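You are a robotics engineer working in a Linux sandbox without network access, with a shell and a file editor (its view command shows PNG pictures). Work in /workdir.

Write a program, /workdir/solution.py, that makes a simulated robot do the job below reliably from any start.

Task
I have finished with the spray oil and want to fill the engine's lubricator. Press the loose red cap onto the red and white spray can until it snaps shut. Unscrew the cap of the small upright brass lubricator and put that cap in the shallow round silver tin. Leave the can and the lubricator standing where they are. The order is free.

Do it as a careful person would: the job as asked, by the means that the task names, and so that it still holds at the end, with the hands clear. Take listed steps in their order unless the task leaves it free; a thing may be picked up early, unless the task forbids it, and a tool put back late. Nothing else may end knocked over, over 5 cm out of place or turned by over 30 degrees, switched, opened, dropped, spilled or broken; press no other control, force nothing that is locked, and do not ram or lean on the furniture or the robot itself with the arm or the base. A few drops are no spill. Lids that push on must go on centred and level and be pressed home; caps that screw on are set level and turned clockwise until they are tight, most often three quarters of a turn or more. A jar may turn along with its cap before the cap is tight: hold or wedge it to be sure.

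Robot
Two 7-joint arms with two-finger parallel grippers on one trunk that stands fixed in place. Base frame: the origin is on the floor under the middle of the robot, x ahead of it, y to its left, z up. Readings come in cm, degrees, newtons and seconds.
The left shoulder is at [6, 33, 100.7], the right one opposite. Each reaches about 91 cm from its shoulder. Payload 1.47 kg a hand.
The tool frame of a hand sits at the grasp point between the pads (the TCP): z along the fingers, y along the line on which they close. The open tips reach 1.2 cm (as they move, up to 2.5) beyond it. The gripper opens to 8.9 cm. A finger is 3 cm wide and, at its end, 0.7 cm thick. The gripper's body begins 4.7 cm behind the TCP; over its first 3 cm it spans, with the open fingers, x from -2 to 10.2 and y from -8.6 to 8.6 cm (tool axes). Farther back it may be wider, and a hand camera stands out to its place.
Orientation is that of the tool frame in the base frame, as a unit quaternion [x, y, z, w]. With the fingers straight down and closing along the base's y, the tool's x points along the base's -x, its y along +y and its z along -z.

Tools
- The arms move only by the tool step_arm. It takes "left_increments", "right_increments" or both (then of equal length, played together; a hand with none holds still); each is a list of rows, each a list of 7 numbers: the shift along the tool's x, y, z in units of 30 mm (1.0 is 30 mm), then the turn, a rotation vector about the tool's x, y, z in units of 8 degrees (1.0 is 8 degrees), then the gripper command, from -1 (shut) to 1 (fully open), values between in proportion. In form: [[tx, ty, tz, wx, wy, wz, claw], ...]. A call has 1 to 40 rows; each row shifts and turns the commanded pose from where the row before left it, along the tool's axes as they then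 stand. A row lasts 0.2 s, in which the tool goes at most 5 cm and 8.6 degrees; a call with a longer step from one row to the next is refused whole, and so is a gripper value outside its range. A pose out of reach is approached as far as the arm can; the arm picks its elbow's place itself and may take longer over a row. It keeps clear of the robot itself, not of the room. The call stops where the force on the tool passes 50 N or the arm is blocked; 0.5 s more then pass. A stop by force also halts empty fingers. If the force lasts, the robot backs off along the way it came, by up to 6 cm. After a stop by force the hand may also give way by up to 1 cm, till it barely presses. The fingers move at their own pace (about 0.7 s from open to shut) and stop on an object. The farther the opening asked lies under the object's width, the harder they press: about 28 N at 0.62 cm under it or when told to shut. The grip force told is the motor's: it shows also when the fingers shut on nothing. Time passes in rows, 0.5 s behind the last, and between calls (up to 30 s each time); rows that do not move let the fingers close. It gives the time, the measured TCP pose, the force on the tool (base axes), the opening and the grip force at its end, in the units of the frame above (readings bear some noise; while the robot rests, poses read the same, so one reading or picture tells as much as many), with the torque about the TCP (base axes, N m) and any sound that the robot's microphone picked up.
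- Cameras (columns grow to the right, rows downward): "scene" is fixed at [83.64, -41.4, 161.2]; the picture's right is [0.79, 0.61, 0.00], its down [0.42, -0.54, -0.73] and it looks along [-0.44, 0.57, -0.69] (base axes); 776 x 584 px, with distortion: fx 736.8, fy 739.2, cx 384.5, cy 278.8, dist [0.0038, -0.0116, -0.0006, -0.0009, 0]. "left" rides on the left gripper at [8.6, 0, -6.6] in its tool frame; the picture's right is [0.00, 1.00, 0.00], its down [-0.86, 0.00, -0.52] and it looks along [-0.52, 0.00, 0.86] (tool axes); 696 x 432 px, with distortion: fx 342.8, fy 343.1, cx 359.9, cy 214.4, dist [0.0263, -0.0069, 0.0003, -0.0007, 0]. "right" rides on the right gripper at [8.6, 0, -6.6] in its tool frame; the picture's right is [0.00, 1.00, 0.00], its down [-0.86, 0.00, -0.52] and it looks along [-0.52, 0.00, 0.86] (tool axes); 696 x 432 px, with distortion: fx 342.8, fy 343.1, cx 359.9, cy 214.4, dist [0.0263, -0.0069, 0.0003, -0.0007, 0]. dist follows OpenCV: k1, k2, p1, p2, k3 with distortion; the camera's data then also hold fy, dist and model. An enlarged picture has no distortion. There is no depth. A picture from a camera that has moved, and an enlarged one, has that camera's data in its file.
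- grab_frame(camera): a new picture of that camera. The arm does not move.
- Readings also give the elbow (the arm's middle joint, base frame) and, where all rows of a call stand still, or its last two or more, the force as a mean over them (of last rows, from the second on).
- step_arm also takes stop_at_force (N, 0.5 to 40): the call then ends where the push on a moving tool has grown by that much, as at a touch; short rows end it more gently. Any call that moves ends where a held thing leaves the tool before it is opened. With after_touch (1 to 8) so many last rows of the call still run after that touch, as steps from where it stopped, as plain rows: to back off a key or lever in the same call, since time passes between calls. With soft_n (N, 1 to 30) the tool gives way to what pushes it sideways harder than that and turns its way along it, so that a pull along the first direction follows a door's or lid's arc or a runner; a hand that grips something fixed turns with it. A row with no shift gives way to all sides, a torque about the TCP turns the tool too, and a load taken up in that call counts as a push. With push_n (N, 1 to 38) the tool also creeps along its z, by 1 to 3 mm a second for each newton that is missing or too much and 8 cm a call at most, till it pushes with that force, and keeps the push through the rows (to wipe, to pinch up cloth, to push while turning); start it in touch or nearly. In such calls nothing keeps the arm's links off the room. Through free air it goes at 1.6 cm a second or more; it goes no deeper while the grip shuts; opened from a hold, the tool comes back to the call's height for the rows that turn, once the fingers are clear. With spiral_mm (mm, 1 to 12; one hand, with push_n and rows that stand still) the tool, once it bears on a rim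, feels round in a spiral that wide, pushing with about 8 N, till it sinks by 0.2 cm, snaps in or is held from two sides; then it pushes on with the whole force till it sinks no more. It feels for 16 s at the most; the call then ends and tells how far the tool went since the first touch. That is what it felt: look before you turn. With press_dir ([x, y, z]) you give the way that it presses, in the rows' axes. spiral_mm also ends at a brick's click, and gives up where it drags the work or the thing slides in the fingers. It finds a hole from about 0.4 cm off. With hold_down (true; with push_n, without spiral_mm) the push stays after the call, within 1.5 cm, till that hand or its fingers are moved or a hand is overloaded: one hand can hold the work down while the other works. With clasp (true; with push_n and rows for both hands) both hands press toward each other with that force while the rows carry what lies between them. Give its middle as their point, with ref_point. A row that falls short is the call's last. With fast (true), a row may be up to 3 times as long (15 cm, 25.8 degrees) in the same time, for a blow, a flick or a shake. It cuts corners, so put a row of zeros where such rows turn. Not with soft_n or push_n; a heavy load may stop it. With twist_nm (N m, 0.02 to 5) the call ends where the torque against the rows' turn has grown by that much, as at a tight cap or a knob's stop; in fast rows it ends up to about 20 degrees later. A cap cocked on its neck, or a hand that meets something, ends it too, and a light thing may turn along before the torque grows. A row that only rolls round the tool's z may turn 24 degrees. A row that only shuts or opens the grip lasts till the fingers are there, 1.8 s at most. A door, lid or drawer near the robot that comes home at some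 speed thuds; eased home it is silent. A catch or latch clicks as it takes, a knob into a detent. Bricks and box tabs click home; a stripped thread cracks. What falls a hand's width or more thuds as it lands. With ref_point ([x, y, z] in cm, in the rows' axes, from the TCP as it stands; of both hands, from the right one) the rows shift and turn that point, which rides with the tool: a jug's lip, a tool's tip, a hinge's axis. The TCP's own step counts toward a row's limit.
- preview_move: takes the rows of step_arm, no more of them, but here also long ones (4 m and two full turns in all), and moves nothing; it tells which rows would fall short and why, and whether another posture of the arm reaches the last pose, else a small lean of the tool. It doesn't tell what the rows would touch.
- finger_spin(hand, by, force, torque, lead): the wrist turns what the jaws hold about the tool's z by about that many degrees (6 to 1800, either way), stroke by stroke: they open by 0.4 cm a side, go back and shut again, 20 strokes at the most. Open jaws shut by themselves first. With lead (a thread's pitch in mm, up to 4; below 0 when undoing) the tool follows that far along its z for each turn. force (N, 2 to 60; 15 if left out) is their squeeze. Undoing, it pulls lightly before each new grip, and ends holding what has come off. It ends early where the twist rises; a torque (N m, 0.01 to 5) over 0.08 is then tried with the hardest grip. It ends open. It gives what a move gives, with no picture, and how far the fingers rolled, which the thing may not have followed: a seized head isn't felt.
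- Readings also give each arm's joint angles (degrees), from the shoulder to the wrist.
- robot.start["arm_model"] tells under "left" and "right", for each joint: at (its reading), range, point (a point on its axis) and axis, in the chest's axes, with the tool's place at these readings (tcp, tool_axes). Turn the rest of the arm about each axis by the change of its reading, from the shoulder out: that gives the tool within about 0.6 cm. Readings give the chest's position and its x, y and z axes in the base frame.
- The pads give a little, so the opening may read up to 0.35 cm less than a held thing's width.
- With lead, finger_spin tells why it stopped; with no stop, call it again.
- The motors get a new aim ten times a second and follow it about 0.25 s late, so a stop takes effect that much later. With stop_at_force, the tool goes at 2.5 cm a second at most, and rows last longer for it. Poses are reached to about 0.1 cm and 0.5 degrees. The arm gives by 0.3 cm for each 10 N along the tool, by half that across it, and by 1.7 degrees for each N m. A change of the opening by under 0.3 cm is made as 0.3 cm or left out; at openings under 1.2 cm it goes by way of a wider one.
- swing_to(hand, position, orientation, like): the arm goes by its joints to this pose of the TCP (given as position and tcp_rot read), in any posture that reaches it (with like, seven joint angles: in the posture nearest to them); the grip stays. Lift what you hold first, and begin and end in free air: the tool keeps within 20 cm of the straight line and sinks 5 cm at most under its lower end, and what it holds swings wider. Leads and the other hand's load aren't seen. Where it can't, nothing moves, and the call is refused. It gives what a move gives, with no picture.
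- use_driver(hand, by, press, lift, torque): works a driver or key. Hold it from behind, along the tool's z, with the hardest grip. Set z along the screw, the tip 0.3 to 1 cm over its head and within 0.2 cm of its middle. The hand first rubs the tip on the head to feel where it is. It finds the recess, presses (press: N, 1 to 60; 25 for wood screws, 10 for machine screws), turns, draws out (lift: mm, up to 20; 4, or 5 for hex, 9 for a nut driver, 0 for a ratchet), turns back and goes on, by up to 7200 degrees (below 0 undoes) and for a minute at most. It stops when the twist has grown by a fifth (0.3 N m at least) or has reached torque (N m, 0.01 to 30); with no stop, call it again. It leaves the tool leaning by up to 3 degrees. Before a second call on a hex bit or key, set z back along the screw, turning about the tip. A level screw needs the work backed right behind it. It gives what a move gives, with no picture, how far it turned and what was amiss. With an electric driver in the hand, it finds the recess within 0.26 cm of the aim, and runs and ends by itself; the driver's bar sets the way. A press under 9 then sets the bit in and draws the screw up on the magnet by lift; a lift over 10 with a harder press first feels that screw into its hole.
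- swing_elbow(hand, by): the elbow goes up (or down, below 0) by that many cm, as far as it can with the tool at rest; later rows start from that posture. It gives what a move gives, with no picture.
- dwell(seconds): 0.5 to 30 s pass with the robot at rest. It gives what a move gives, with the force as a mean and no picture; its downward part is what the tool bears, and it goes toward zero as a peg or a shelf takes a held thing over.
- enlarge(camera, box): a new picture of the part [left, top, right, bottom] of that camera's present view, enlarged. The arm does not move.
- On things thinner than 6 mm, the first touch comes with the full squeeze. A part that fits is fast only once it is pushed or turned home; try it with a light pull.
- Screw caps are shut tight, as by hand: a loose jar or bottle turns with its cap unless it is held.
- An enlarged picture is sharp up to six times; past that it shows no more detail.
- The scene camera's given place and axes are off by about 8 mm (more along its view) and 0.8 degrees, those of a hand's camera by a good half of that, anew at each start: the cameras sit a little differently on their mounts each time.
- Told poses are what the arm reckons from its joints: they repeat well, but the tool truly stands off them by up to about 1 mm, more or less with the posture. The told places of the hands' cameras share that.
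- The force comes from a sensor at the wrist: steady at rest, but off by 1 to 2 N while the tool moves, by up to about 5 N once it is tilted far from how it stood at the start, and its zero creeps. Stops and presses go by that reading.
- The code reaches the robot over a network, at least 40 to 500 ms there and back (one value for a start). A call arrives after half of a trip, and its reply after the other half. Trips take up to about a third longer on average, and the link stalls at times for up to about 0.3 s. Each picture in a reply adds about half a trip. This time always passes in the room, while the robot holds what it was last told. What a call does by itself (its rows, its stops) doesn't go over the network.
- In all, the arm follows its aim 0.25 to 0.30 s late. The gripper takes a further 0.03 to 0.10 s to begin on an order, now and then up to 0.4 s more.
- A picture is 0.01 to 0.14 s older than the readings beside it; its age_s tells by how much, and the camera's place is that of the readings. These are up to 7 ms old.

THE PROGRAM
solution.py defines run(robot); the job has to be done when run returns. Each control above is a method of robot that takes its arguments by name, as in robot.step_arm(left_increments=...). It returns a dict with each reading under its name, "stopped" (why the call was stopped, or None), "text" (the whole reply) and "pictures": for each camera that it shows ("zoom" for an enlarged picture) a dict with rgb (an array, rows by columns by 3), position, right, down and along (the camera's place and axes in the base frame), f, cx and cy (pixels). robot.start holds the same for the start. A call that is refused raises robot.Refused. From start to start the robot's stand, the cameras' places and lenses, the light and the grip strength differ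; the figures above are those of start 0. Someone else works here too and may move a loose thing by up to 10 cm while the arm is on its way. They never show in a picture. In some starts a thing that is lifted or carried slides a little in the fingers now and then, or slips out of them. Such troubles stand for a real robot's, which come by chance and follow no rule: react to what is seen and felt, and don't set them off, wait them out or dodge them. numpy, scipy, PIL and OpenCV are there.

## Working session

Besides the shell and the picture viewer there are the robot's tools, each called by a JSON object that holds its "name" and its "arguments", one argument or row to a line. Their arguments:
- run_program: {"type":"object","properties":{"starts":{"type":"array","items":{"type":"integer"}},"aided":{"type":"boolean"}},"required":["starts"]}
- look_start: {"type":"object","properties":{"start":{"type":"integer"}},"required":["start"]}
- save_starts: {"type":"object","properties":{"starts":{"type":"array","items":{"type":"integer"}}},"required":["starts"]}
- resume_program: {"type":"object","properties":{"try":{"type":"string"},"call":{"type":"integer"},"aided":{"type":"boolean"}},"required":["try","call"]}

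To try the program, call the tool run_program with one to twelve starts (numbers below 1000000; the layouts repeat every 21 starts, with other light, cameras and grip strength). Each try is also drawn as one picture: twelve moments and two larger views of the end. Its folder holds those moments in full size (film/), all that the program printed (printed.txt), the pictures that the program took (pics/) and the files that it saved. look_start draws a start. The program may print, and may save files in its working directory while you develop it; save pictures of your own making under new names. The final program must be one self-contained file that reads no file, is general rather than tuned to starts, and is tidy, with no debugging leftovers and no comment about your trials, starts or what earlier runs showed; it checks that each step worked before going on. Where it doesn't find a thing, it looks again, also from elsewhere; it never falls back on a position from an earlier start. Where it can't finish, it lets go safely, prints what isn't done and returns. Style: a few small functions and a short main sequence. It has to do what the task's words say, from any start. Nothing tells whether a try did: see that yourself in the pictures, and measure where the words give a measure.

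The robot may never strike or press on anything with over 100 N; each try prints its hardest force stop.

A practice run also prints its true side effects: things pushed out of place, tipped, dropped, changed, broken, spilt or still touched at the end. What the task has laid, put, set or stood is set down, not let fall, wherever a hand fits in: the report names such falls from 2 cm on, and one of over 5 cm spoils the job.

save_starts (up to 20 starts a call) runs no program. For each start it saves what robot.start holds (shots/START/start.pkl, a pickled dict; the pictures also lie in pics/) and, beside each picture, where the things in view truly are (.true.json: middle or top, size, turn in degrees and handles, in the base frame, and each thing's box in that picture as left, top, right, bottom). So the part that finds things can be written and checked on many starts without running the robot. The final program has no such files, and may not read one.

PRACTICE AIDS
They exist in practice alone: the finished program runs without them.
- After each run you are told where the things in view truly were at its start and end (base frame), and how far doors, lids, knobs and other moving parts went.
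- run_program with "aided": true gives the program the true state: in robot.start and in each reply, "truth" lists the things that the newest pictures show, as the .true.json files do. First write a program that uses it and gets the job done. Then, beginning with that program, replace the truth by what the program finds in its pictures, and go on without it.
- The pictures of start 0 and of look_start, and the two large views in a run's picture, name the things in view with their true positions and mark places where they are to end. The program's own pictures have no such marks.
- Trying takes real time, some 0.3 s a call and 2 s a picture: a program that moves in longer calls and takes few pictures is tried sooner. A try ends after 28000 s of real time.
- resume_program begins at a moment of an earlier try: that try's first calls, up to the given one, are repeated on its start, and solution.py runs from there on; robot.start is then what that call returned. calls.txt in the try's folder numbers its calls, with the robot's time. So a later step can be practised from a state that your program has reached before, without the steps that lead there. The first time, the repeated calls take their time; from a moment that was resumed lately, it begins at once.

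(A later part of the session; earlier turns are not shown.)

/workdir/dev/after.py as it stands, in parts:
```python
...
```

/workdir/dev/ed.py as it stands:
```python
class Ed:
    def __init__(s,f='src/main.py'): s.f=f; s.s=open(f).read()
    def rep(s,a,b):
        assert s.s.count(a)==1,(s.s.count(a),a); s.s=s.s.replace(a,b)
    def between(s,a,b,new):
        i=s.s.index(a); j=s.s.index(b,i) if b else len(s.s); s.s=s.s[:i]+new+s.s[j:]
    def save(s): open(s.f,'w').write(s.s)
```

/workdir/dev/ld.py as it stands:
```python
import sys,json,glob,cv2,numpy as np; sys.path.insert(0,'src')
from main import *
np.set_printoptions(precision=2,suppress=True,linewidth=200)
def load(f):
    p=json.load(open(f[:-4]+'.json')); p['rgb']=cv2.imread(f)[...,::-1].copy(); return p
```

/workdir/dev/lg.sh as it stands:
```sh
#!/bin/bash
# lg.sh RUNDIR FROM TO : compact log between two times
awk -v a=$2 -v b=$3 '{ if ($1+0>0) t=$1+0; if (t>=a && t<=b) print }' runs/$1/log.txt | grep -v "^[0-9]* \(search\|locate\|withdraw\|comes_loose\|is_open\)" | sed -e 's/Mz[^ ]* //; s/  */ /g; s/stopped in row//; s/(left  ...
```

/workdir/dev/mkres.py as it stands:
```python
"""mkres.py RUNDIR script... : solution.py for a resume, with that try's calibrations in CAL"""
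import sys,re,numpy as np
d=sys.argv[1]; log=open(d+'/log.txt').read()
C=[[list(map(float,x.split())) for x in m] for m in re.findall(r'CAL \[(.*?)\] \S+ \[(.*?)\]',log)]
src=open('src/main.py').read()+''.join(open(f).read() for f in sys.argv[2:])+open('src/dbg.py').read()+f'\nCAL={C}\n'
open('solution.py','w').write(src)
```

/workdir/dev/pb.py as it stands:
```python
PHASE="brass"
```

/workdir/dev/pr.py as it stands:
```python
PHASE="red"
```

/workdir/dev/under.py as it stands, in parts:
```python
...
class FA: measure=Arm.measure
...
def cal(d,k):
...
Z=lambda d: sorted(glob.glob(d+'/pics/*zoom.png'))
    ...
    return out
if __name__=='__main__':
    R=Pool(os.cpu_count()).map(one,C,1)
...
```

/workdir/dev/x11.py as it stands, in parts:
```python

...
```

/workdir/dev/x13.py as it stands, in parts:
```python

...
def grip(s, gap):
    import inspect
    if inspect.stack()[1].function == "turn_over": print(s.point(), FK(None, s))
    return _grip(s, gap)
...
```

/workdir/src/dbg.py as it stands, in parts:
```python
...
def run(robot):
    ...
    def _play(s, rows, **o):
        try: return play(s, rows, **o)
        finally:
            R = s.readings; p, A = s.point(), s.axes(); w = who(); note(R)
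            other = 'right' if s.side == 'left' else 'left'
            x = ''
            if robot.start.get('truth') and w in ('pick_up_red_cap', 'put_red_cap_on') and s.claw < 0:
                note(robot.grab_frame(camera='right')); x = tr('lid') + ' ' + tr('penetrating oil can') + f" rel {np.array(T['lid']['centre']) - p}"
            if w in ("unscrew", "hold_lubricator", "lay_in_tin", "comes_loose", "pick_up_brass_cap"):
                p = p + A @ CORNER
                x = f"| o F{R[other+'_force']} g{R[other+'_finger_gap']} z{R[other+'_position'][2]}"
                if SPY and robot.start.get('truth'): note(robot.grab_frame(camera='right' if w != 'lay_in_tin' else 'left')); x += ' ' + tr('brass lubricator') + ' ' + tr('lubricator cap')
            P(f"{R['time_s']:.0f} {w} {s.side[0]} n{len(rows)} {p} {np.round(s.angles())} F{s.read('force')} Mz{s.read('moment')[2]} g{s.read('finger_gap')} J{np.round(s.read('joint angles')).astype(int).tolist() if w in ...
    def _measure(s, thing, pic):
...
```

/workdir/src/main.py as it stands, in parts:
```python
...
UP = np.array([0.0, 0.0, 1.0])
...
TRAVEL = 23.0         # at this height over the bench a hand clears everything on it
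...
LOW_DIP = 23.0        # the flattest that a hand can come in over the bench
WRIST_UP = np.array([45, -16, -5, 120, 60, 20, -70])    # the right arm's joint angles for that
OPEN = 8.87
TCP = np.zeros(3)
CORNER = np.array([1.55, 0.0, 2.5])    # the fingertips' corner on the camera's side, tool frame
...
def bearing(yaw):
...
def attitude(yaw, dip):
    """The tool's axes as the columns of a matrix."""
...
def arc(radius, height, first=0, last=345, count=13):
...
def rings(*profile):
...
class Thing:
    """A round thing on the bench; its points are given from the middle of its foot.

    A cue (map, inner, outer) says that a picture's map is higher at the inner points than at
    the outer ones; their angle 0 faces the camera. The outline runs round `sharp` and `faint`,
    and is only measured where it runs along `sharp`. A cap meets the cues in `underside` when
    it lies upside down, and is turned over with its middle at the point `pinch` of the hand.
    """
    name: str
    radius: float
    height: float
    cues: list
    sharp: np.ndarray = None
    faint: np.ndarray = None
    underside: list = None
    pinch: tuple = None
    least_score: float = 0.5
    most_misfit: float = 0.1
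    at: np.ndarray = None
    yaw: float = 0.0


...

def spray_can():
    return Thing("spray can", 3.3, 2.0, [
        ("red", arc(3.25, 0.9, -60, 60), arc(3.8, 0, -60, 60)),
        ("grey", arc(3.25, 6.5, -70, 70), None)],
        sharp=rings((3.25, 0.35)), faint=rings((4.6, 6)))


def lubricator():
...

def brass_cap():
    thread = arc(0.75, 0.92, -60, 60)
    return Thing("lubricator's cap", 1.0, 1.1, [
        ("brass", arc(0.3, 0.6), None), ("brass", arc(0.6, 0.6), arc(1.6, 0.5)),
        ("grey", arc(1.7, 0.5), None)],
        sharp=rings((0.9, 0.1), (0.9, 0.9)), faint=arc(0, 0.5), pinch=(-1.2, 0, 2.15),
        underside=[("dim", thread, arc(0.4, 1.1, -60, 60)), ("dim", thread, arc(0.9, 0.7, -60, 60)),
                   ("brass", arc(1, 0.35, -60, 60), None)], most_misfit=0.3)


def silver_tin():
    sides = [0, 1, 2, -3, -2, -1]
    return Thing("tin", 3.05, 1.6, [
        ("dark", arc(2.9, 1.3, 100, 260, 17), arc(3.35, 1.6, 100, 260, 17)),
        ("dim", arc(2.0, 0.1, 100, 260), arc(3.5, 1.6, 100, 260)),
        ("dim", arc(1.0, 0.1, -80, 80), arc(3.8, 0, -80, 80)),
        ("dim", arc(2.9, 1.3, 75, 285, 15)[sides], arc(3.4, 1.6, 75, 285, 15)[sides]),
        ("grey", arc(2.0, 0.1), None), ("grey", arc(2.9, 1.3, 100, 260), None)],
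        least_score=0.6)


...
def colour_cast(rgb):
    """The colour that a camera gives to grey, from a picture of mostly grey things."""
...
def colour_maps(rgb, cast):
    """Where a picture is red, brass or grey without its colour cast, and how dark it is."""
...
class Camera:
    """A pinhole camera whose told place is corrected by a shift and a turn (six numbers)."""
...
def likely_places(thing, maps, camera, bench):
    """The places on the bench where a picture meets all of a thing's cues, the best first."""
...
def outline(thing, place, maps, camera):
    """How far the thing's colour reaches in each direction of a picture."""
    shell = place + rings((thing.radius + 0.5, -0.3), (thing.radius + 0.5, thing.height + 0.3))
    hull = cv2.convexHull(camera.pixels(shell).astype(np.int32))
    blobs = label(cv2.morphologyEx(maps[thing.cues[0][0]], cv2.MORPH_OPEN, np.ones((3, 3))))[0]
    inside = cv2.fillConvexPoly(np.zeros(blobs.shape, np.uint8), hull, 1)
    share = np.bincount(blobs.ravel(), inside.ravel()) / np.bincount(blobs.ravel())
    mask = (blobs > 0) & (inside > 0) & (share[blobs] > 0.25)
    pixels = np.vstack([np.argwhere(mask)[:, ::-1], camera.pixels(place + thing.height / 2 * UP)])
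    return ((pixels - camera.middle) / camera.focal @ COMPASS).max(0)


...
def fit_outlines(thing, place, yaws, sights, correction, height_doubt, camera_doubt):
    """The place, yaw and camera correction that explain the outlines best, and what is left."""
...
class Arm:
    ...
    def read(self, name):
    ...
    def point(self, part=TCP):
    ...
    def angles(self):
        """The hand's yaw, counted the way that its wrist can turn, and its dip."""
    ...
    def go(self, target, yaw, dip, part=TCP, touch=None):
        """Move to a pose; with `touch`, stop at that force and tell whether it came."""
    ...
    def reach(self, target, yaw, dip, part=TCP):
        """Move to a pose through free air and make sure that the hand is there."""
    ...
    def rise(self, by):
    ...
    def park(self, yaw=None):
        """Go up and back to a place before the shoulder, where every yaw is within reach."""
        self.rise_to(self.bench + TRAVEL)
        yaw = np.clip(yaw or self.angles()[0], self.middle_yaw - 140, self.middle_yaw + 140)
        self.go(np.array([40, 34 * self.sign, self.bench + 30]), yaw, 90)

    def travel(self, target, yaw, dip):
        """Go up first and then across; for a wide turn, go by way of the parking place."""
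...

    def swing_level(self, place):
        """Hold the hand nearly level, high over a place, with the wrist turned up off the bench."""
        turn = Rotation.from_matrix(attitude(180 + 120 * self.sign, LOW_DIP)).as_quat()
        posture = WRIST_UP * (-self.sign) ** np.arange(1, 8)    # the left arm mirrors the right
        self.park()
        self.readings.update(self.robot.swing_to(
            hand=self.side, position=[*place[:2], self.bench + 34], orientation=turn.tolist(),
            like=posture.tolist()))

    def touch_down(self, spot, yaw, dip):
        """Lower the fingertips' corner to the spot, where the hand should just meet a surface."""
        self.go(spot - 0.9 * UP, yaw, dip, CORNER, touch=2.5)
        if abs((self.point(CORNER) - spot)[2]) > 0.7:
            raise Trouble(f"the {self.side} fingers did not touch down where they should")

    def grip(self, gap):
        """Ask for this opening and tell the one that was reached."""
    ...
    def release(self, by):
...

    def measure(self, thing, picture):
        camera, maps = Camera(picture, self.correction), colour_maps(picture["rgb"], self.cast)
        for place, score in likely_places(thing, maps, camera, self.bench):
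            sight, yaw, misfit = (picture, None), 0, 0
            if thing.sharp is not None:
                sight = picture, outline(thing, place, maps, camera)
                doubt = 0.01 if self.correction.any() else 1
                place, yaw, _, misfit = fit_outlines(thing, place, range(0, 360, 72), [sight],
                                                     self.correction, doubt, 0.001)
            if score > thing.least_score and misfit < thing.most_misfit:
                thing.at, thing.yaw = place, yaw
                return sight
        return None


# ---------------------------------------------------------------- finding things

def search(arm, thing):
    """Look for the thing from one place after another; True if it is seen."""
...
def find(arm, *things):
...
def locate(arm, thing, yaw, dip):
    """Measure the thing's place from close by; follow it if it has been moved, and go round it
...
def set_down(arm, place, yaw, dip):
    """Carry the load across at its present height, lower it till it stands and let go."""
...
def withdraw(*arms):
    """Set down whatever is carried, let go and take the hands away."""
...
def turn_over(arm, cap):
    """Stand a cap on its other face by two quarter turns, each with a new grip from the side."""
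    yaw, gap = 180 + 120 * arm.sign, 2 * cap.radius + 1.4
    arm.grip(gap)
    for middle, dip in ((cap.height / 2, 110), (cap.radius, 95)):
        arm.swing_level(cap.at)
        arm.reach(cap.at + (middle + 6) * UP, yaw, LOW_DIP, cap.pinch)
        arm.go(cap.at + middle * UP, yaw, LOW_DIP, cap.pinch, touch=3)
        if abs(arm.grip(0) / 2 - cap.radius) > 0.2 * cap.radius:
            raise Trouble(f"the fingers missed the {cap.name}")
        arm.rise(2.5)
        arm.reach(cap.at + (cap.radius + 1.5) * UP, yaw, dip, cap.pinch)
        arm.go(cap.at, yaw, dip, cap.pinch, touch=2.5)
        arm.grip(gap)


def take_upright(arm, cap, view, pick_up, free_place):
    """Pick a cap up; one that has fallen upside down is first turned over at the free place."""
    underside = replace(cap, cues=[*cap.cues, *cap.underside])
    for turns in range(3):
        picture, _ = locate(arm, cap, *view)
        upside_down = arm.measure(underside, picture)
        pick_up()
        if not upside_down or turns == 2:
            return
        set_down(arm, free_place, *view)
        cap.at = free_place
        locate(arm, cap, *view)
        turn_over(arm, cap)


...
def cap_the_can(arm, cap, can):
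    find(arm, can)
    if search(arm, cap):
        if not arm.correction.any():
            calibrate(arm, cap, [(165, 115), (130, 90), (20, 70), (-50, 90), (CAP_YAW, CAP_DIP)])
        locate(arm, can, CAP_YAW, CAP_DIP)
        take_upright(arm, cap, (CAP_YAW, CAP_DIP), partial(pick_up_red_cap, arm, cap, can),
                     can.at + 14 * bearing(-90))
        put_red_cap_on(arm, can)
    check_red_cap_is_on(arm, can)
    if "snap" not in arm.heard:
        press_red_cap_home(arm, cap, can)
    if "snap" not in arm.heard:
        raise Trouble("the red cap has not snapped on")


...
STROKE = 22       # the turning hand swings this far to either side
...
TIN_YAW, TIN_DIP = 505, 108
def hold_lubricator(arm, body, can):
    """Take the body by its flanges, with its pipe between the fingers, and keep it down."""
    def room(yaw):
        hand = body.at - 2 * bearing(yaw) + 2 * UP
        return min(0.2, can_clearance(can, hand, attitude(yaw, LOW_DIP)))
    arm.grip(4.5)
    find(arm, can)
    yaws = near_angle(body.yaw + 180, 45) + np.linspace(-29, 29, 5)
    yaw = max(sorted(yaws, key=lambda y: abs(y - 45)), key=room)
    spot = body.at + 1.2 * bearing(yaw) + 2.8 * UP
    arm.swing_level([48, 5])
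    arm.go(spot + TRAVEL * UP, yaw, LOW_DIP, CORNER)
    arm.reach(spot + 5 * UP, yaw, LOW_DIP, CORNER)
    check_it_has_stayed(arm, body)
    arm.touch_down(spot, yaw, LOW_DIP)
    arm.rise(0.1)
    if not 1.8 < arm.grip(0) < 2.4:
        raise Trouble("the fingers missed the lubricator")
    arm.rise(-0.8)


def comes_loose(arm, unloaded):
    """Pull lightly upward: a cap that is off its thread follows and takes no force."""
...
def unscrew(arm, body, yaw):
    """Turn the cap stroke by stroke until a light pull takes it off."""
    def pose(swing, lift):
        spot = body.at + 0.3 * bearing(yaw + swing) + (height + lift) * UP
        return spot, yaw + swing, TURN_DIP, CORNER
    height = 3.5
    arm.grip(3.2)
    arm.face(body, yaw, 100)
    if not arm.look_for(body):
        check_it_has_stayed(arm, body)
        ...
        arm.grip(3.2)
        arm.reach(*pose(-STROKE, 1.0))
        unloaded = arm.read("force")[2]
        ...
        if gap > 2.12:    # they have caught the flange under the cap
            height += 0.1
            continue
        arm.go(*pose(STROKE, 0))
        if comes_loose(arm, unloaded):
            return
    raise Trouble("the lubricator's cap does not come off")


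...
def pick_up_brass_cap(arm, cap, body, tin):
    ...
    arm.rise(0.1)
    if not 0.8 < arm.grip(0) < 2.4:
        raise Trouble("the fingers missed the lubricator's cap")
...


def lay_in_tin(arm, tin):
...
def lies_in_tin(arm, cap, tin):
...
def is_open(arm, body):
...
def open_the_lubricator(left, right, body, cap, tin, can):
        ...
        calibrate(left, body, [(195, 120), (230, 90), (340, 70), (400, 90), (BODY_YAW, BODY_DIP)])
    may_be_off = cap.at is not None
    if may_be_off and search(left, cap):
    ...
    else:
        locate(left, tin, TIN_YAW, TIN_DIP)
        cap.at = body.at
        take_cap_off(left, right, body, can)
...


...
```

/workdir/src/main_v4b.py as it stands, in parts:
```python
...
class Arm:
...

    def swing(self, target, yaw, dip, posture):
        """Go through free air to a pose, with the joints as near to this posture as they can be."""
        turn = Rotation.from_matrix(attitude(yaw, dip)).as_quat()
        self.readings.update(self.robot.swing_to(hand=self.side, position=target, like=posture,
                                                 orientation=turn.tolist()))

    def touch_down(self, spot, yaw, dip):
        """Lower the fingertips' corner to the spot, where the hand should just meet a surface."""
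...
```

```bash
cd /workdir && python3 - <<'EOF'
import sys; sys.path.insert(0,'dev')
from ed import Ed
e=Ed()
e.rep('''    and is only measured where it runs along `sharp`. A cap meets the cues in `underside` when
    it lies upside down, and is turned over with its middle at the point `pinch` of the hand.
''','''    is followed up to `margin` beyond them, and is only measured where it runs along `sharp`.
    A cap that lies upside down looks like its `underside`; it is turned over with its middle
    at the point `pinch` of the hand.
''')
e.between('    underside: list = None','def spray_can','''    margin: float = 0.5
    least_score: float = 0.5
    most_misfit: float = 0.1
    underside: "Thing" = None
    pinch: tuple = None
    at: np.ndarray = None
    yaw: float = 0.0
    upside_down: bool = False


def red_cap():
    cap = Thing("red cap", 3.3, 4.6, [
        ("red", arc(1.8, 4.6), None),
        ("red", arc(2.8, 4.6, 90, 270), arc(3.8, 4.6, 90, 270)),
        ("red", arc(2.8, 4.6, -80, 80), arc(3.9, 0, -80, 80))],
        sharp=rings((3.23, 4.15), (3.2, 4.32), (3.1, 4.47), (2.95, 4.57), (2.78, 4.6)),
        faint=rings((3.23, 0)), pinch=(0, 0, 0.4))
    cap.underside = replace(cap, sharp=rings((3.3, 4.6)), most_misfit=0.045)
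    return cap


''')
e.between('def brass_cap():','def silver_tin','''def brass_cap():
    cap = Thing("lubricator's cap", 1.0, 1.1, [
        ("brass", arc(0.3, 0.6), None), ("brass", arc(0.6, 0.6), arc(1.6, 0.5)),
        ("grey", arc(1.7, 0.5), None)],
        sharp=rings((0.9, 0.1), (0.9, 0.9)), faint=arc(0, 0.5), margin=1.1, most_misfit=0.3,
        pinch=(-1.2, 0, 2.15))
    near = partial(arc, first=-60, last=60)
    thread = [("dim", near(0.75, 0.92), near(0.4, 1.1)), ("dim", near(0.75, 0.92), near(0.93, 0.7)),
              ("brass", near(1, 0.35), None)]
    cap.underside = replace(cap, cues=cap.cues + thread, least_score=0.35)
    return cap


''')
e.rep('''    shell = place + rings((thing.radius + 0.5, -0.3), (thing.radius + 0.5, thing.height + 0.3))
''','''    reach = thing.radius + thing.margin
    shell = place + rings((reach, -0.3), (reach, thing.height + 0.3))
''')
e.between('    def measure(self','\n\n# ---------------------------------------------------------------- finding','''    def measure(self, thing, picture):
        camera, maps = Camera(picture, self.correction), colour_maps(picture["rgb"], self.cast)
        for look in filter(None, (thing.underside, thing)):
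            for place, score in likely_places(look, maps, camera, self.bench):
                sight, yaw, misfit = (picture, None), 0, 0
                if look.sharp is not None:
                    sight = picture, outline(look, place, maps, camera)
                    doubt = 0.01 if self.correction.any() else 1
                    place, yaw, _, misfit = fit_outlines(look, place, range(0, 360, 72), [sight],
                                                         self.correction, doubt, 0.001)
                if score > look.least_score and misfit < look.most_misfit:
                    thing.at, thing.yaw, thing.upside_down = place, yaw, look is not thing
                    return sight
        return None
''')
e.between('    def swing_level','    def touch_down','''    def swing(self, target, yaw, dip, posture):
        """Go through free air to a pose, with the joints as near to this posture as they can be."""
        turn = Rotation.from_matrix(attitude(yaw, dip)).as_quat()
        self.readings.update(self.robot.swing_to(hand=self.side, position=list(target),
                                                 orientation=turn.tolist(), like=posture))

''')
e.rep('''        self.go(np.array([40, 34 * self.sign, self.bench + 30]), yaw, 90)
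''','''        place = np.array([40, 34 * self.sign, self.bench + 30])
        self.go(place, yaw, 90)
        *joints, roll = self.read("joint angles")
        if np.abs(np.subtract(joints, PARKED)).max() > 60:    # it has worked itself into a twist
            self.swing(place, yaw, 90, [*PARKED, roll])
''')
e.rep('''WRIST_UP = np.array([45, -16, -5, 120, 60, 20, -70])    # the right arm's joint angles for that
''','''PARKED = [5, -22, -3, 103, -1, 99]           # an arm's easy posture, without its last joint
WRIST_UP = [45, -16, -5, 120, 60, 20, -70]   # keeps the holding arm's wrist off the bench
''')
e.rep('''    arm.swing_level([48, 5])
''','''    arm.swing([48, 5, arm.bench + 34], 60, LOW_DIP, WRIST_UP)
''')
e.rep('''    yaw, gap = 180 + 120 * arm.sign, 2 * cap.radius + 1.4
    arm.grip(gap)
    for middle, dip in ((cap.height / 2, 110), (cap.radius, 95)):
        arm.swing_level(cap.at)
''','''    yaw, gap = 180 + 105 * arm.sign, 2 * cap.radius + 1.4
    arm.grip(gap)
    arm.park(yaw)
    arm.go(cap.at + TRAVEL * UP, yaw, 60)
    for middle, dip in ((cap.height / 2, 110), (cap.radius, 95)):
''')
e.rep('''        arm.go(cap.at, yaw, dip, cap.pinch, touch=2.5)
        arm.grip(gap)
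''','''        arm.go(cap.at, yaw, dip, cap.pinch, touch=2.5)
        arm.grip(gap)
        arm.rise(6)
''')
e.between('    underside = replace(cap, cues=[*cap','        set_down(arm, free_place','''    for turns in range(3):
        locate(arm, cap, *view)
        pick_up()
        if not cap.upside_down or turns == 2:
            return
''')
e.rep('can.at + 14 * bearing(-90)','can.at + 18 * bearing(-90)')
e.rep('''    if not 0.8 < arm.grip(0) < 2.4:''','''    if not 0.8 < arm.grip(0) < 2.1:''')
e.rep('''    height = 3.5
    arm.grip(3.2)
''','''    height = 3.5
    arm.grip(4.4)
''')
e.rep('''        arm.grip(3.2)
        arm.reach(*pose(-STROKE, 1.0))''','''        arm.reach(*pose(-STROKE, 1.0))''')
e.rep('''            height += 0.1
            continue
        arm.go(*pose(STROKE, 0))
        if comes_loose(arm, unloaded):
            return
''','''            height += 0.1
        else:
            arm.go(*pose(STROKE, 0))
            if comes_loose(arm, unloaded):
                return
        arm.grip(3.2)
''')
e.between('    may_be_off = cap.at','        locate(left, tin, TIN_YAW, TIN_DIP)\n        cap.at','''        body.most_misfit = 0.35    # from now on its cap may lie askew on it
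    if cap.at is not None and is_open(left, body):
        find(left, cap)
        if lies_in_tin(left, cap, tin):
            return
        take_upright(left, cap, (TIN_YAW, TIN_DIP),
                     partial(pick_up_brass_cap, left, cap, body, tin), body.at + 15 * bearing(90))
    else:
''')
e.save()
EOF
awk 'length>100' src/main.py; python3 -m py_compile src/main.py
cat > dev/askew.py <<'EOF'
from under import *
cases=[]
for d,k in (('052_start6',313),('041_start1',228),('052_start0',313),('052_start7',313)):
    for z in [z for z in Z('runs/'+d) if int(os.path.basename(z)[:3])>k][:10]: cases.append((d,z))
def one(c):
    d,z=c; a=FA(); a.cast=colour_cast(load(f'runs/{d}/pics/000_left.png')['rgb']); a.correction,a.bench=cal('runs/'+d,1)
    p=load(z); b=replace(lubricator(),most_misfit=.35); cap=brass_cap()
    return (b.at[:2].round(2),round(b.yaw%360)) if a.measure(b,p) else None, (cap.at.round(1),cap.upside_down) if a.measure(cap,p) else None
if __name__=='__main__':
    for c,r in zip(cases,Pool(os.cpu_count()).map(one,cases,1)): print(c[0],os.path.basename(c[1])[:3],*r)
EOF
python3 dev/askew.py; for s in 052_start6 041_start1 052_start0 052_start7; do grep "measure lubricator \[" runs/$s/log.txt | sed -n 8p; done
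```

```text
052_start6 320 (array([57.56, 15.46]), 259) None
052_start6 326 None None
052_start6 329 (array([57.58, 15.45]), 259) None
052_start6 331 (array([57.58, 15.46]), 259) None
052_start6 341 (array([57.66, 15.44]), 260) None
052_start6 342 (array([57.65, 15.45]), 261) None
052_start6 346 (array([57.48, 15.4 ]), 259) None
052_start6 347 (array([57.48, 15.4 ]), 259) None
052_start6 350 None None
052_start6 351 None None
041_start1 287 (array([57.87, 20.16]), 86) None
041_start1 290 (array([57.71, 20.37]), 259) None
041_start1 293 None None
041_start1 294 None None
041_start1 295 None None
041_start1 304 None None
041_start1 307 (array([57.86, 20.31]), 259) None
041_start1 313 (array([57.77, 20.41]), 264) None
041_start1 316 (array([57.9 , 20.58]), 272) None
041_start1 319 (array([57.87, 20.19]), 86) None
052_start0 314 (array([58.18, 15.11]), 262) None
052_start0 320 None None
052_start0 324 (array([58.2 , 15.01]), 263) None
052_start0 330 (array([58.16, 15.09]), 262) None
052_start0 336 (array([58.14, 15.02]), 255) None
052_start0 337 (array([58.13, 15.02]), 255) None
052_start0 342 (array([58.17, 15.13]), 262) None
052_start0 348 (array([58.1 , 15.05]), 264) None
052_start0 349 (array([58.11, 15.07]), 265) None
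052_start0 350 None None
052_start7 315 (array([57.85, 20.68]), 263) None
052_start7 321 None None
052_start7 325 (array([57.88, 20.52]), 253) None
052_start7 328 (array([57.67, 20.36]), 19) None
052_start7 345 (array([57.21, 21.03]), 263) (array([61. , 16.2, 88. ]), True)
052_start7 352 None None
052_start7 355 None (array([60.9, 16. , 88. ]), True)
052_start7 358 None (array([60.9, 16. , 88. ]), True)
052_start7 375 None (array([69.6, 26.2, 88. ]), True)
052_start7 378 None (array([69.6, 26.2, 88. ]), True)
   measure lubricator [1.0] True [57.6  15.37 88.02] 260 misfit 0.041
   measure lubricator [1.0] True [57.71 20.22 88.  ] 262 misfit 0.047
   measure lubricator [1.0] True [58.   15.05 88.02] 264 misfit 0.027
   measure lubricator [1.0] True [57.57 20.45 88.01] 264 misfit 0.040
```

```bash
cd /workdir && grep -n " 17[1-8]\.[0-9] s" runs/052_start5/calls.txt; sed -i "s/if w in ('hold_lubricator',)/if w in ('hold_lubricator', 'withdraw', 'turn_over')/" src/dbg.py; cat > dev/x14.py <<'EOF'

def run(robot):
    np.set_printoptions(precision=1, suppress=True, linewidth=200)
    R = dict(robot.start); R.update(robot.dwell(seconds=0.5)); robot.start.update(R)
    robot.start["pictures"] = {s: robot.grab_frame(camera=s)["pictures"][s] for s in ("left", "right")}
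    for a in Arm(robot, "left", R), Arm(robot, "right", R):
        print(a.point(), a.read("joint angles"))
        withdraw(a)
        print(a.point(), a.read("joint angles"), R["text"][-300:] if "swung" in R["text"] else "")
EOF
cat src/main.py dev/x14.py > solution.py
```

```text
112:112 171.4 s step_arm
113:113 172.3 s step_arm
114:114 173.5 s step_arm
115:115 174.4 s step_arm
116:116 176.0 s step_arm
117:117 177.1 s step_arm
```

{"name": "resume_program", "arguments": {
  "try": "052_start5",
  "call": 112
}}

```text
start 5: the program ran to its end; ended at 182 s after 9 calls; force stops 0; side effects: none; picture: runs/053_start5/film.png
truly, at the start (base frame, cm): penetrating oil can middle [62.5, -5.0, 96.1], turned -90.0 degrees; brass lubricator middle [62.5, 14.4, 89.7], turned -90.0 degrees; lubricator cap middle [62.5, 15.0, 91.8], turned -90.0 degrees
truly, at the end (base frame, cm): penetrating oil can middle [62.5, -5.1, 96.1], turned -90.0 degrees; brass lubricator middle [62.5, 14.4, 89.7], turned -90.0 degrees; lid middle [62.5, -5.1, 103.4], turned -96.0 degrees; lubricator cap middle [62.5, 15.0, 91.8], turned -90.0 degrees
[ 40.  34. 118.] [57.5, -32.0, -37.5, 102.4, -19.5, 103.3, -135.3]
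[ 40.  34. 118.] [57.5, -32.0, -37.5, 102.4, -19.5, 103.3, -135.3] 
[ 62.3  -5.2 110. ] [32.9, 49.7, -29.9, 22.4, 23.6, 110.4, 56.2]
[ 40.  -33.9 118. ] [58.0, -32.4, -37.7, 102.5, -19.7, 103.3, 55.3]
```

```bash
cd /workdir && tail -9 runs/053_start5/calls.txt; grep -h "hold_lubricator r n1 \[ *[34]" runs/0[2-5]*/log.txt | grep -o "J\[.*\]  *snap\|J\[[-0-9, ]*\]" | cut -d, -f1-6 | sort | uniq -c | sort -rn | head -20
```

```text
113 172.6 s dwell
114 172.7 s grab_frame
115 172.8 s grab_frame
116 173.9 s step_arm
117 174.9 s step_arm
118 176.2 s step_arm
119 177.0 s step_arm
120 177.9 s step_arm
121 181.7 s step_arm
      4 J[24, -24, -18, 104, -7, 99
      3 J[30, -25, -22, 103, -9, 100
      3 J[29, -24, -21, 103, -9, 100
      2 J[62, -34, -39, 102, -21, 104
      2 J[61, -34, -39, 102, -21, 104
      2 J[40, -27, -28, 103, -12, 101
      2 J[27, -24, -20, 103, -8, 100
      2 J[25, -24, -19, 103, -8, 100
      2 J[22, -24, -17, 104, -7, 99
      2 J[17, -23, -13, 103, -5, 99
      1 J[9, -23, -8, 104, -3, 99
      1 J[68, -37, -42, 102, -24, 106
      1 J[68, -36, -42, 102, -24, 106
      1 J[66, -36, -41, 102, -24, 105
      1 J[65, -35, -41, 102, -23, 105
      1 J[64, -35, -40, 102, -23, 105
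      1 J[64, -35, -40, 102, -22, 104
      1 J[62, -34, -40, 102, -22, 104
      1 J[62, -34, -39, 103, -22, 104
      1 J[62, -34, -39, 102, -22, 104
```

{"name": "resume_program", "arguments": {
  "try": "052_start5",
  "call": 117
}}

```text
start 5: the program ran to its end; ended at 184 s after 7 calls; force stops 0; side effects: none; picture: runs/054_start5/film.png
truly, at the start (base frame, cm): penetrating oil can middle [62.5, -5.0, 96.1], turned -90.0 degrees; brass lubricator middle [62.5, 14.4, 89.7], turned -90.0 degrees; lubricator cap middle [62.5, 15.0, 91.8], turned -90.0 degrees
truly, at the end (base frame, cm): penetrating oil can middle [62.5, -5.1, 96.1], turned -90.0 degrees; brass lubricator middle [62.5, 14.4, 89.7], turned -90.0 degrees; lid middle [62.5, -5.1, 103.4], turned -96.0 degrees; lubricator cap middle [62.5, 15.0, 91.8], turned -90.0 degrees
[ 40.  34. 118.] [57.5, -32.0, -37.5, 102.4, -19.5, 103.3, -135.3]
[ 40.  34. 118.] [57.5, -32.0, -37.5, 102.4, -19.5, 103.3, -135.3] 
[ 40.3 -33.9 118.4] [34.5, -24.3, -24.7, 101.7, -10.6, 100.8, 44.9]
[ 40. -34. 118.] [34.3, -25.5, -24.5, 103.2, -10.7, 100.1, 45.1]
```

```bash
cd /workdir && sed -i 's/^PARKED = .*/PARKED = [40, -27, -28, 103, -12, 101]       # an arm'"'"'s easy posture, without its last joint/' src/main.py && cat > dev/x14.py <<'EOF'

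_sw = Arm.swing
def sw(s, *a):
    print('  swing from', s.point(), s.read("joint angles"))
    try: _sw(s, *a)
    except s.robot.Refused as e: print('  REFUSED', str(e)[:200])
Arm.swing = sw
def run(robot):
    np.set_printoptions(precision=1, suppress=True, linewidth=200)
    R = dict(robot.start)
    L, A = Arm(robot, "left", R), Arm(robot, "right", R)
    withdraw(L, A)
    for a, p, yaw, dip in ((A, (62.5, -5, 112), -35, 90), (A, (64, -5, 114), -35, 90), (A, (66, -15, 114), 40, 100), (A, (66, -5, 113), -125, 90), (A, (70, -25, 113), 100, 110),
                           (L, (66, 21, 114), 300, 110), (L, (75, 25, 113), 400, 100), (L, (70, 10, 112), 340, 90), (L, (72, 21, 112), 230, 100), (L, (74, 21, 118), 505, 108)):
        a.travel(np.array(p, float), yaw, dip); a.rise(2); a.rise(2)
        print(a.side, a.point(), np.round(a.read("joint angles")))
        a.park()
        print('   parked', a.point(), np.round(a.read("joint angles")))
EOF
cat src/main.py dev/x14.py > solution.py
```

```text
(no output)
```

{"name": "run_program", "arguments": {
  "starts": [5],
  "aided": true
}}

```text
start 5: the program ran to its end; ended at 120 s after 54 calls; force stops 0; side effects: none; picture: runs/055_start5/film.png
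truly, at the start (base frame, cm): penetrating oil can middle [62.5, -5.0, 96.1], turned -90.0 degrees; brass lubricator middle [62.5, 14.4, 89.7], turned -90.0 degrees; lubricator cap middle [62.5, 15.0, 91.8], turned -90.0 degrees
truly, at the end (base frame, cm): penetrating oil can middle [62.5, -5.0, 96.1], turned -90.0 degrees; brass lubricator middle [62.5, 14.4, 89.7], turned -90.0 degrees; lubricator cap middle [62.5, 15.0, 91.8], turned -90.0 degrees; lid middle [64.0, -17.0, 90.3], turned -90.0 degrees
right [ 61.2  -6.5 112.6] [ 22.  45.  14.  25. -10. 111.  63.]
   parked [ 40.  -34.1 117.9] [ -6. -22.   3. 104.   1.  98.  32.]
right [ 60.7  -8.9 114.6] [ 21.  45.  14.  21. -10. 115.  61.]
   parked [ 40.  -33.9 118. ] [ -3. -22.   1. 104.   0.  99.  33.]
right [ 59.8 -19.4 115.2] [ 12.  40.   9.  27.  -7. 121.  -7.]
   parked [ 40. -34. 118.] [ -3. -22.   0. 104.   1.  99. -25.]
  swing from [ 39.9 -34.  118.1] [-31.9, -24.8, 20.8, 103.5, 8.7, 99.6, 113.8]
right [ 61.6  -9.7 113.9] [ 24.  44.  -7.  23.   5. 113. 146.]
   parked [ 39.9 -34.  117.9] [ 23. -24. -17. 104.  -7.  99. 131.]
right [ 66.1 -26.2 114.1] [176. -53. -92.  29. -89. 125. -81.]
  swing from [ 39.9 -34.1 117.9] [110.9, -66.4, -38.4, 97.5, -49.9, 131.4, -44.6]
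   parked [ 40. -34. 118.] [ 58. -32. -37. 103. -20. 103. -80.]
left [ 61.5  23.1 115. ] [ 27.  45. -39.  25.  12. 120. -74.]
   parked [ 40.1  34.  118. ] [ 53. -30. -36. 102. -18. 102. -58.]
left [ 61.9  28.5 115.2] [ 13.  46. -44.  20.  34. 125.  -6.]
   parked [ 40.1  33.8 118. ] [ 58. -32. -38. 102. -20. 103.  17.]
left [ 63.8  15.1 113.7] [ 26.  47. -42.  22.  33. 115.  -6.]
   parked [ 40.   34.1 118. ] [ 59. -33. -38. 102. -20. 104.   4.]
left [ 67.2  22.8 113. ] [  22.   48.  -40.   24.   23.  110. -112.]
   parked [ 40.   34.1 118. ] [ 57. -32. -37. 103. -20. 103. -95.]
left [ 70.   22.4 118.3] [  6.  43.   0.  21.   9. 101. 152.]
   parked [ 40.   34.  118.1] [  3. -22.  -3. 104.  -2.  99. 125.]
```

```bash
cd /workdir && python3 - <<'EOF'
s=open('dev/x14.py').read().split('    for a, p, yaw')[0]
s+='''    A.travel(np.array([61.2, -9.3, 112]), -35, 90)
    _sw(A, [61.22, -9.27, 109.38], -35, 90, [22, 59, -34, -4, 35, 125, 59])
    print(A.point(), np.round(A.read("joint angles")))
    A.park()
    print('   parked', A.point(), np.round(A.read("joint angles")))
'''
open('dev/x15.py','w').write(s)
EOF
cat src/main.py dev/x15.py > solution.py
```

```text
(no output)
```

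{"name": "run_program", "arguments": {
  "starts": [5],
  "aided": true
}}

```text
start 5: the program ran to its end; ended at 22 s after 10 calls; force stops 0; side effects: none; picture: runs/056_start5/film.png
truly, at the start (base frame, cm): penetrating oil can middle [62.5, -5.0, 96.1], turned -90.0 degrees; brass lubricator middle [62.5, 14.4, 89.7], turned -90.0 degrees; lubricator cap middle [62.5, 15.0, 91.8], turned -90.0 degrees
truly, at the end (base frame, cm): penetrating oil can middle [62.5, -5.0, 96.1], turned -90.0 degrees; brass lubricator middle [62.5, 14.4, 89.7], turned -90.0 degrees; lubricator cap middle [62.5, 15.0, 91.8], turned -90.0 degrees; lid middle [64.0, -17.0, 90.3], turned -90.0 degrees
[ 61.2  -9.3 109.4] [28. 30. -9. 56.  4. 95. 56.]
   parked [ 40.1 -33.9 118.1] [ 23. -23. -17. 103.  -7. 100.  41.]
```

```bash
cd /workdir && python3 dev/mkres.py runs/052_start10 dev/model.py dev/x13.py dev/x11.py dev/pb.py
```

```text
(no output)
```

{"name": "resume_program", "arguments": {
  "try": "052_start10",
  "call": 264
}}

```text
start 10: the program ran to its end; ended at 826 s after 258 calls; force stops 0; side effects: brass oiler/cap tipped; picture: runs/057_start10/film.png
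truly, at the start (base frame, cm): penetrating oil can middle [57.5, 0.0, 96.1], turned -90.0 degrees; brass lubricator middle [57.5, 19.4, 89.7], turned -90.0 degrees; lid middle [59.0, -12.0, 90.3], turned -90.0 degrees; lubricator cap middle [57.5, 20.0, 91.8], turned -90.0 degrees
truly, at the end (base frame, cm): penetrating oil can middle [57.5, 0.0, 96.1], turned -90.0 degrees; brass lubricator middle [57.8, 19.5, 89.7], turned -96.0 degrees; lid middle [57.5, 0.0, 103.3], turned -91.0 degrees; lubricator cap middle [69.0, 33.0, 88.5], turned -87.0 degrees; 5 BA spanner middle [70.0, -33.0, 88.1], turned -20.0 degrees; 7 BA spanner middle [70.5, -36.5, 88.1], turned -8.0 degrees; nut tin middle [70.3, 25.0, 88.8], turned -96.0 degrees; oil brush middle [60.5, -58.5, 88.5], turned -78.0 degrees
Trouble: a thing has slipped out of the fingers
Trouble: the left fingers did not touch down where they should
Trouble: the left fingers did not touch down where they should
Trouble: the left fingers did not touch down where they should
Trouble: the left fingers did not touch down where they should
Trouble: the left fingers did not touch down where they should
Trouble: the left fingers did not touch down where they should
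Trouble: the left fingers did not touch down where they should
Not done: the lubricator's cap is not in the tin
```

```bash
cd /workdir && python3 dev/mkres.py runs/039_start6 dev/model.py dev/x13.py dev/x11.py dev/pr.py
```

```text
(no output)
```

{"name": "resume_program", "arguments": {
  "try": "039_start6",
  "call": 43
}}

```text
start 6: the program ran to its end; ended at 571 s after 249 calls; force stops 0; side effects: none; picture: runs/058_start6/film.png
truly, at the start (base frame, cm): penetrating oil can middle [57.5, -5.0, 96.1], turned -90.0 degrees; brass lubricator middle [57.5, 14.4, 89.7], turned -90.0 degrees; lid middle [59.0, -17.0, 90.3], turned -90.0 degrees; lubricator cap middle [57.5, 15.0, 91.8], turned -90.0 degrees
truly, at the end (base frame, cm): penetrating oil can middle [57.5, -5.0, 96.1], turned -90.0 degrees; brass lubricator middle [57.5, 14.4, 89.7], turned -90.0 degrees; lubricator cap middle [57.5, 15.0, 91.8], turned -90.0 degrees; lid middle [66.8, -34.9, 91.2], turned -100.0 degrees; 5 BA spanner middle [70.0, -38.0, 88.1], turned -20.0 degrees; 7 BA spanner middle [70.5, -41.5, 88.1], turned -8.0 degrees; nut tin middle [69.5, 21.0, 88.8], turned -90.0 degrees; brass pump eccentric middle [71.0, -23.6, 89.0], turned 60.0 degrees; pump strap cap middle [71.0, -23.5, 88.4], turned -120.0 degrees
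truly, parts that move: pump strap liner turns from 0 (shut) to 360 (open) degrees: 0 at the start, -0.6 to 0 on the way, -0.6 at the end
Trouble: a thing has slipped out of the fingers
Trouble: the red cap is not seen on the can
Trouble: the red cap is not seen on the can
Trouble: the red cap is not seen on the can
Trouble: the red cap is not seen on the can
Trouble: the red cap is not seen on the can
Trouble: the red cap is not seen on the can
Trouble: the red cap is not seen on the can
Not done: the red cap is not snapped onto the spray can
```

```bash
cd /workdir && W=140 dev/lg.sh 057_start10 370 540 | head -44; echo; W=150 dev/lg.sh 058_start6 60 260 | head -44;  python3 dev/after.py 9 057_start10 058_start6
```

```text
372 grip l n1 [69.5 25.9 93.3] [505. 108.] F[0.1, 0.2, -0.3] g4.72 J134  
378 grip r n1 [57. 18.6 90.3] [61. 22.] F[0.0, -0.6, 1.3] g4.12 J-144  
386 grip l n1 [ 40. 34. 118.] [485. 90.] F[0.1, 0.0, -0.3] g6.72 J132  
389 grip r n1 [ 39.9 -34. 118. ] [61. 90.] F[-0.2, -0.2, -0.3] g6.12 J-54  
 measure lubricator's cap [1.0] True [65. 23.9 88.1] 286 misfit 0.029
 measure tin [0.92] True [69.9 25.7 88. ] 0 misfit 0.029
 measure lubricator's cap [1.0] True [65.1 24. 88.1] 11 misfit 0.033
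 measure lubricator's cap [1.0] True [65.1 23.9 88.1] 219 misfit 0.032
425 grip l n1 [ 60.1 27.6 111.1] [505. 108.] F[0.2, 0.0, -0.2] g3.4 J144  
427 pick_up_brass_cap l n7 [ 39.1 35.2 115.5] [485. 90.] F[0.2, -0.1, -0.7] g3.4 J131  | o F[-0.4, -0.1, -0.2] g6.12 z117.98
436 pick_up_brass_cap l n40 [ 38.6 33.1 115.6] [212. 90.] F[0.1, -0.2, -0.3] g3.4 J-106  | o F[-0.3, -0.4, -0.4] g6.12 z117.98
437 pick_up_brass_cap l n1 [ 38.6 33.3 115.5] [205. 90.] F[0.2, 0.0, -0.2] g3.4 J-111  | o F[-0.3, -0.2, -0.5] g6.12 z117.98
439 pick_up_brass_cap l n8 [ 63.7 23.4 108.5] [205. 107.] F[0.3, 0.2, 0.1] g3.4 J-114  | o F[-0.1, -0.1, -0.1] g6.12 z117.98
441 pick_up_brass_cap l n5 [64.5 23.6 93.3] [205. 109.] F[0.1, 0.0, -0.3] g3.4 J-105  | o F[-0.1, 0.1, -0.2] g6.12 z117.98
446 pick_up_brass_cap l n24 [64.4 23.5 88. ] [205. 108.] F[-0.1, 0.2, 0.4] g3.4 J-102 STOP  24 : the force on the tool changed  | o F[-0.2, 
447 pick_up_brass_cap l n1 [64.4 23.6 88.1] [205. 108.] F[0.1, 0.0, -0.3] g3.4 J-102  | o F[-0.1, 0.0, -0.2] g6.12 z117.98
448 grip l n1 [65. 23.9 90.9] [205. 108.] F[0.1, 0.0, -0.2] g2.0 J-101  
449 pick_up_brass_cap l n2 [64.4 23.6 94.1] [205. 108.] F[0.1, 0.3, -0.5] g2.0 J-105  | o F[-0.2, 0.4, -0.3] g6.12 z117.98
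457 set_down l n40 [58.8 33.2 96.9] [461. 108.] F[0.7, -0.3, -0.5] g0.0 J100 STOP  37 : the held thing left the tool;  
458 grip l n1 [58.7 33.2 96.9] [461. 108.] F[0.1, 0.2, -0.3] g2.0 J100  
467 grip r n1 [ 40. -34. 118.] [61. 90.] F[-0.1, 0.0, -0.3] g8.12 J-55  
 measure lubricator's cap [0.71, 0.65] False [65.1 23.9 88.1] 219 misfit 0.641
 measure lubricator's cap [0.85] True [68.9 32.7 88. ] 109 misfit 0.157
 measure tin [0.98] True [70.5 24.8 88. ] 0 misfit 0.157
 measure lubricator's cap [1.0] True [69. 32.9 88. ] 1 misfit 0.046
 measure lubricator's cap [1.0] True [69. 32.9 88. ] 9 misfit 0.044
509 grip l n1 [ 64.1 36.5 111. ] [505. 108.] F[0.2, 0.0, -0.2] g3.4 J132  
510 pick_up_brass_cap l n2 [ 67.6 34. 108.5] [505. 108.] F[0.1, 0.0, -0.2] g3.4 J137  | o F[-0.2, -0.1, -0.1] g8.12 z117.99
512 pick_up_brass_cap l n5 [68.4 33.3 93.3] [505. 108.] F[0.2, 0.0, -0.2] g3.4 J132  | o F[-0.2, 0.1, -0.1] g8.12 z117.99
514 pick_up_brass_cap l n24 [68.3 33.3 92.6] [505. 108.] F[-0.2, -0.1, 0.7] g3.4 J131 STOP  6 : the force on the tool changed  | o F[-0.2, 0
515 grip l n1 [68.9 32.9 95.4] [505. 108.] F[0.3, 0.2, 0.0] g5.4 J131  
521 grip r n1 [ 40. -34. 118.] [61. 90.] F[-0.2, -0.4, -0.2] g8.88 J-55  
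 measure lubricator's cap [0.85] True [68.9 32.8 88. ] 327 misfit 0.192

69 grip l n1 [ 40. 34. 118.] [205. 90.] F[0.3, 0.0, 0.0] g8.88 J-135 
72 grip r n1 [ 57.6 -5. 111.1] [-125. 110.] F[0.1, -0.4, -0.3] g8.84 J144 
 measure spray can [1.0, 0.39] True [57.6 -4.8 88. ] 71 misfit 0.002
 measure red cap [1.0] True [ 58.7 -13.5 88. ] -2 misfit 0.005
 measure spray can [1.0] True [57.6 -5. 88. ] 72 misfit 0.003
 measure red cap [0.97] False [ 58.7 -13.5 88. ] -2 misfit 0.338
 measure red cap [1.0] True [ 58.7 -13.5 88. ] 71 misfit 0.009
 measure red cap [0.98] False [ 58.7 -13.5 88. ] 71 misfit 0.186
 measure red cap [1.0] True [ 58.7 -13.5 88. ] 71 misfit 0.009
 measure red cap [1.0] True [ 58.7 -13.5 88. ] 145 misfit 0.006
173 grip r n1 [ 58.8 -19.3 112.6] [-15. 106.] F[0.0, 0.0, 0.1] g8.84 J28 
176 pick_up_red_cap r n14 [ 58.7 -13.5 111. ] [-105. 110.] F[0.4, -0.4, 0.3] g8.84 J114 
178 pick_up_red_cap r n5 [ 58.8 -13.6 96.5] [-105. 110.] F[0.0, -0.2, -0.2] g8.84 J105 
184 pick_up_red_cap r n20 [ 58.8 -13.4 91.6] [-105. 110.] F[-0.1, -0.1, 0.2] g8.84 J101 
186 grip r n1 [ 58.8 -13.4 91.8] [-105. 110.] F[-0.1, -0.4, 2.7] g5.84 J102 
188 pick_up_red_cap r n6 [ 58.8 -13.4 111. ] [-105. 110.] F[-0.2, 0.1, -0.1] g0.0 J113 STOP  6 : the held thing left the tool;  
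189 grip l n1 [ 40. 34. 118.] [205. 90.] F[0.3, -0.1, -0.2] g8.88 J-135 
192 grip r n1 [ 58.8 -13.4 111. ] [-105. 110.] F[-0.1, -0.1, 0.0] g1.99 J113  
 measure spray can [1.0, 0.38] True [57.6 -4.8 88. ] 210 misfit 0.001
 measure spray can [1.0] True [57.6 -4.9 88. ] 145 misfit 0.007
241 grip l n1 [ 40. 34. 118.] [205. 90.] F[0.2, -0.1, 0.2] g8.88 J-135 
243 grip r n1 [ 53.8 -10.2 111. ] [-125. 110.] F[-0.2, -0.1, 0.2] g3.99 J142  
 measure spray can [1.0, 0.41] True [57.6 -4.8 88. ] 291 misfit 0.007
```

View /workdir/m.png

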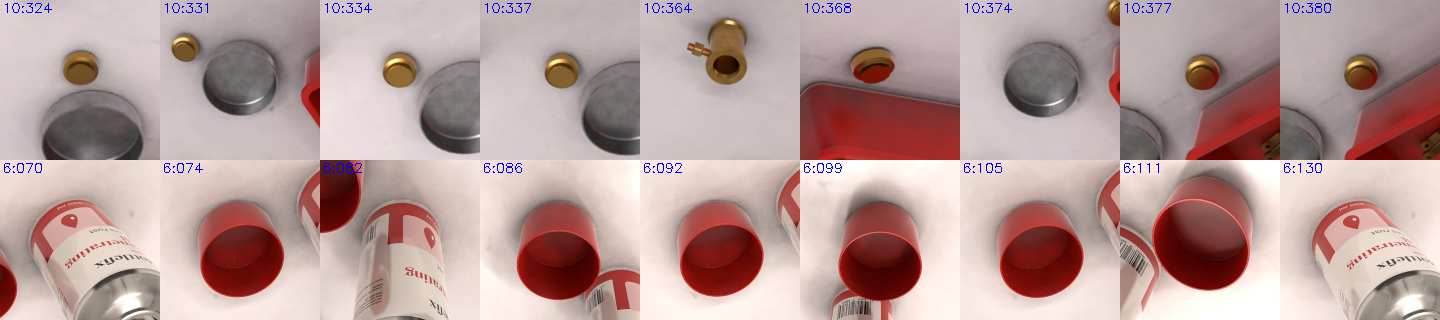

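```bash
cd /workdir && python3 - <<'EOF'
import sys; sys.path.insert(0,'dev')
from ed import Ed
e=Ed()
e.rep('''        set_down(arm, free_place, *view)
''','''        set_down(arm, free_place, *arm.angles())
''')
e.between('    yaw = max((TIN_YAW, 475','    arm.touch_down(spot, yaw, TIN_DIP)\n    arm.rise(0.1)\n    if not 0.8','''    for yaw in sorted((TIN_YAW, 475, 445, 205, 235, 265), key=room, reverse=True):
        spot = cap.at + 0.8 * bearing(yaw) + 0.3 * UP
        arm.travel(spot + TRAVEL * UP, yaw, TIN_DIP)
        arm.reach(spot + 7 * UP, yaw, TIN_DIP, CORNER)
        if not arm.go(spot + 0.5 * UP, yaw, TIN_DIP, CORNER, touch=2.5):
            break    # nothing is in the way
''')
e.between('def lay_in_tin','def lies_in_tin','''def lay_in_tin(arm, tin):
    yaw = min((TIN_YAW, 235), key=lambda yaw: abs(yaw - arm.angles()[0]))
    spot = tin.at + 0.8 * bearing(yaw) + 0.5 * UP
    arm.reach(spot + 2 * UP, yaw, TIN_DIP, CORNER)
    arm.touch_down(spot, yaw, TIN_DIP)
    arm.release(0.6)


''')
e.save()
EOF
grep -n "hold_lubricator r n1\b" runs/04[23]*/log.txt | grep "g2\." | head -3 | cut -c1-120; grep -h "unscrew l" runs/0[2-5]*/log.txt | grep -o "\[[0-9. ]*120\.\]" | tr -d '[' | awk '{print int($1)}' | sort -n | sed -n '1p;$p'
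python3 dev/mkres.py runs/052_start10 dev/model.py dev/x13.py dev/x11.py dev/pb.py; sed -i 's/inspect.stack()\[1\].function == "turn_over"/any(f.function == "turn_over" for f in inspect.stack()[1:3])/' dev/x13.py; grep -n " 45[78]\.[0-9] s" runs/057_start10/calls.txt
```

```text
runs/042_start15/log.txt:72:135 hold_lubricator r n1 [62.98 16.09 90.81] [61. 23.] F[-0.1, 3.2, -4.8] Mz-0.18 g2.16 J[40
runs/042_start15/log.txt:73:136 hold_lubricator r n1 [63.05 16.15 90.83] [61. 23.] F[-1.4, 2.6, 3.0] Mz-0.18 g2.16 J[40,
runs/042_start21/log.txt:72:136 hold_lubricator r n1 [57.93 16.   90.86] [61. 23.] F[1.7, 0.2, 0.8] Mz0.15 g2.16 J[45, 2
384
445
308:308 457.0 s step_arm
309:309 458.2 s step_arm
```

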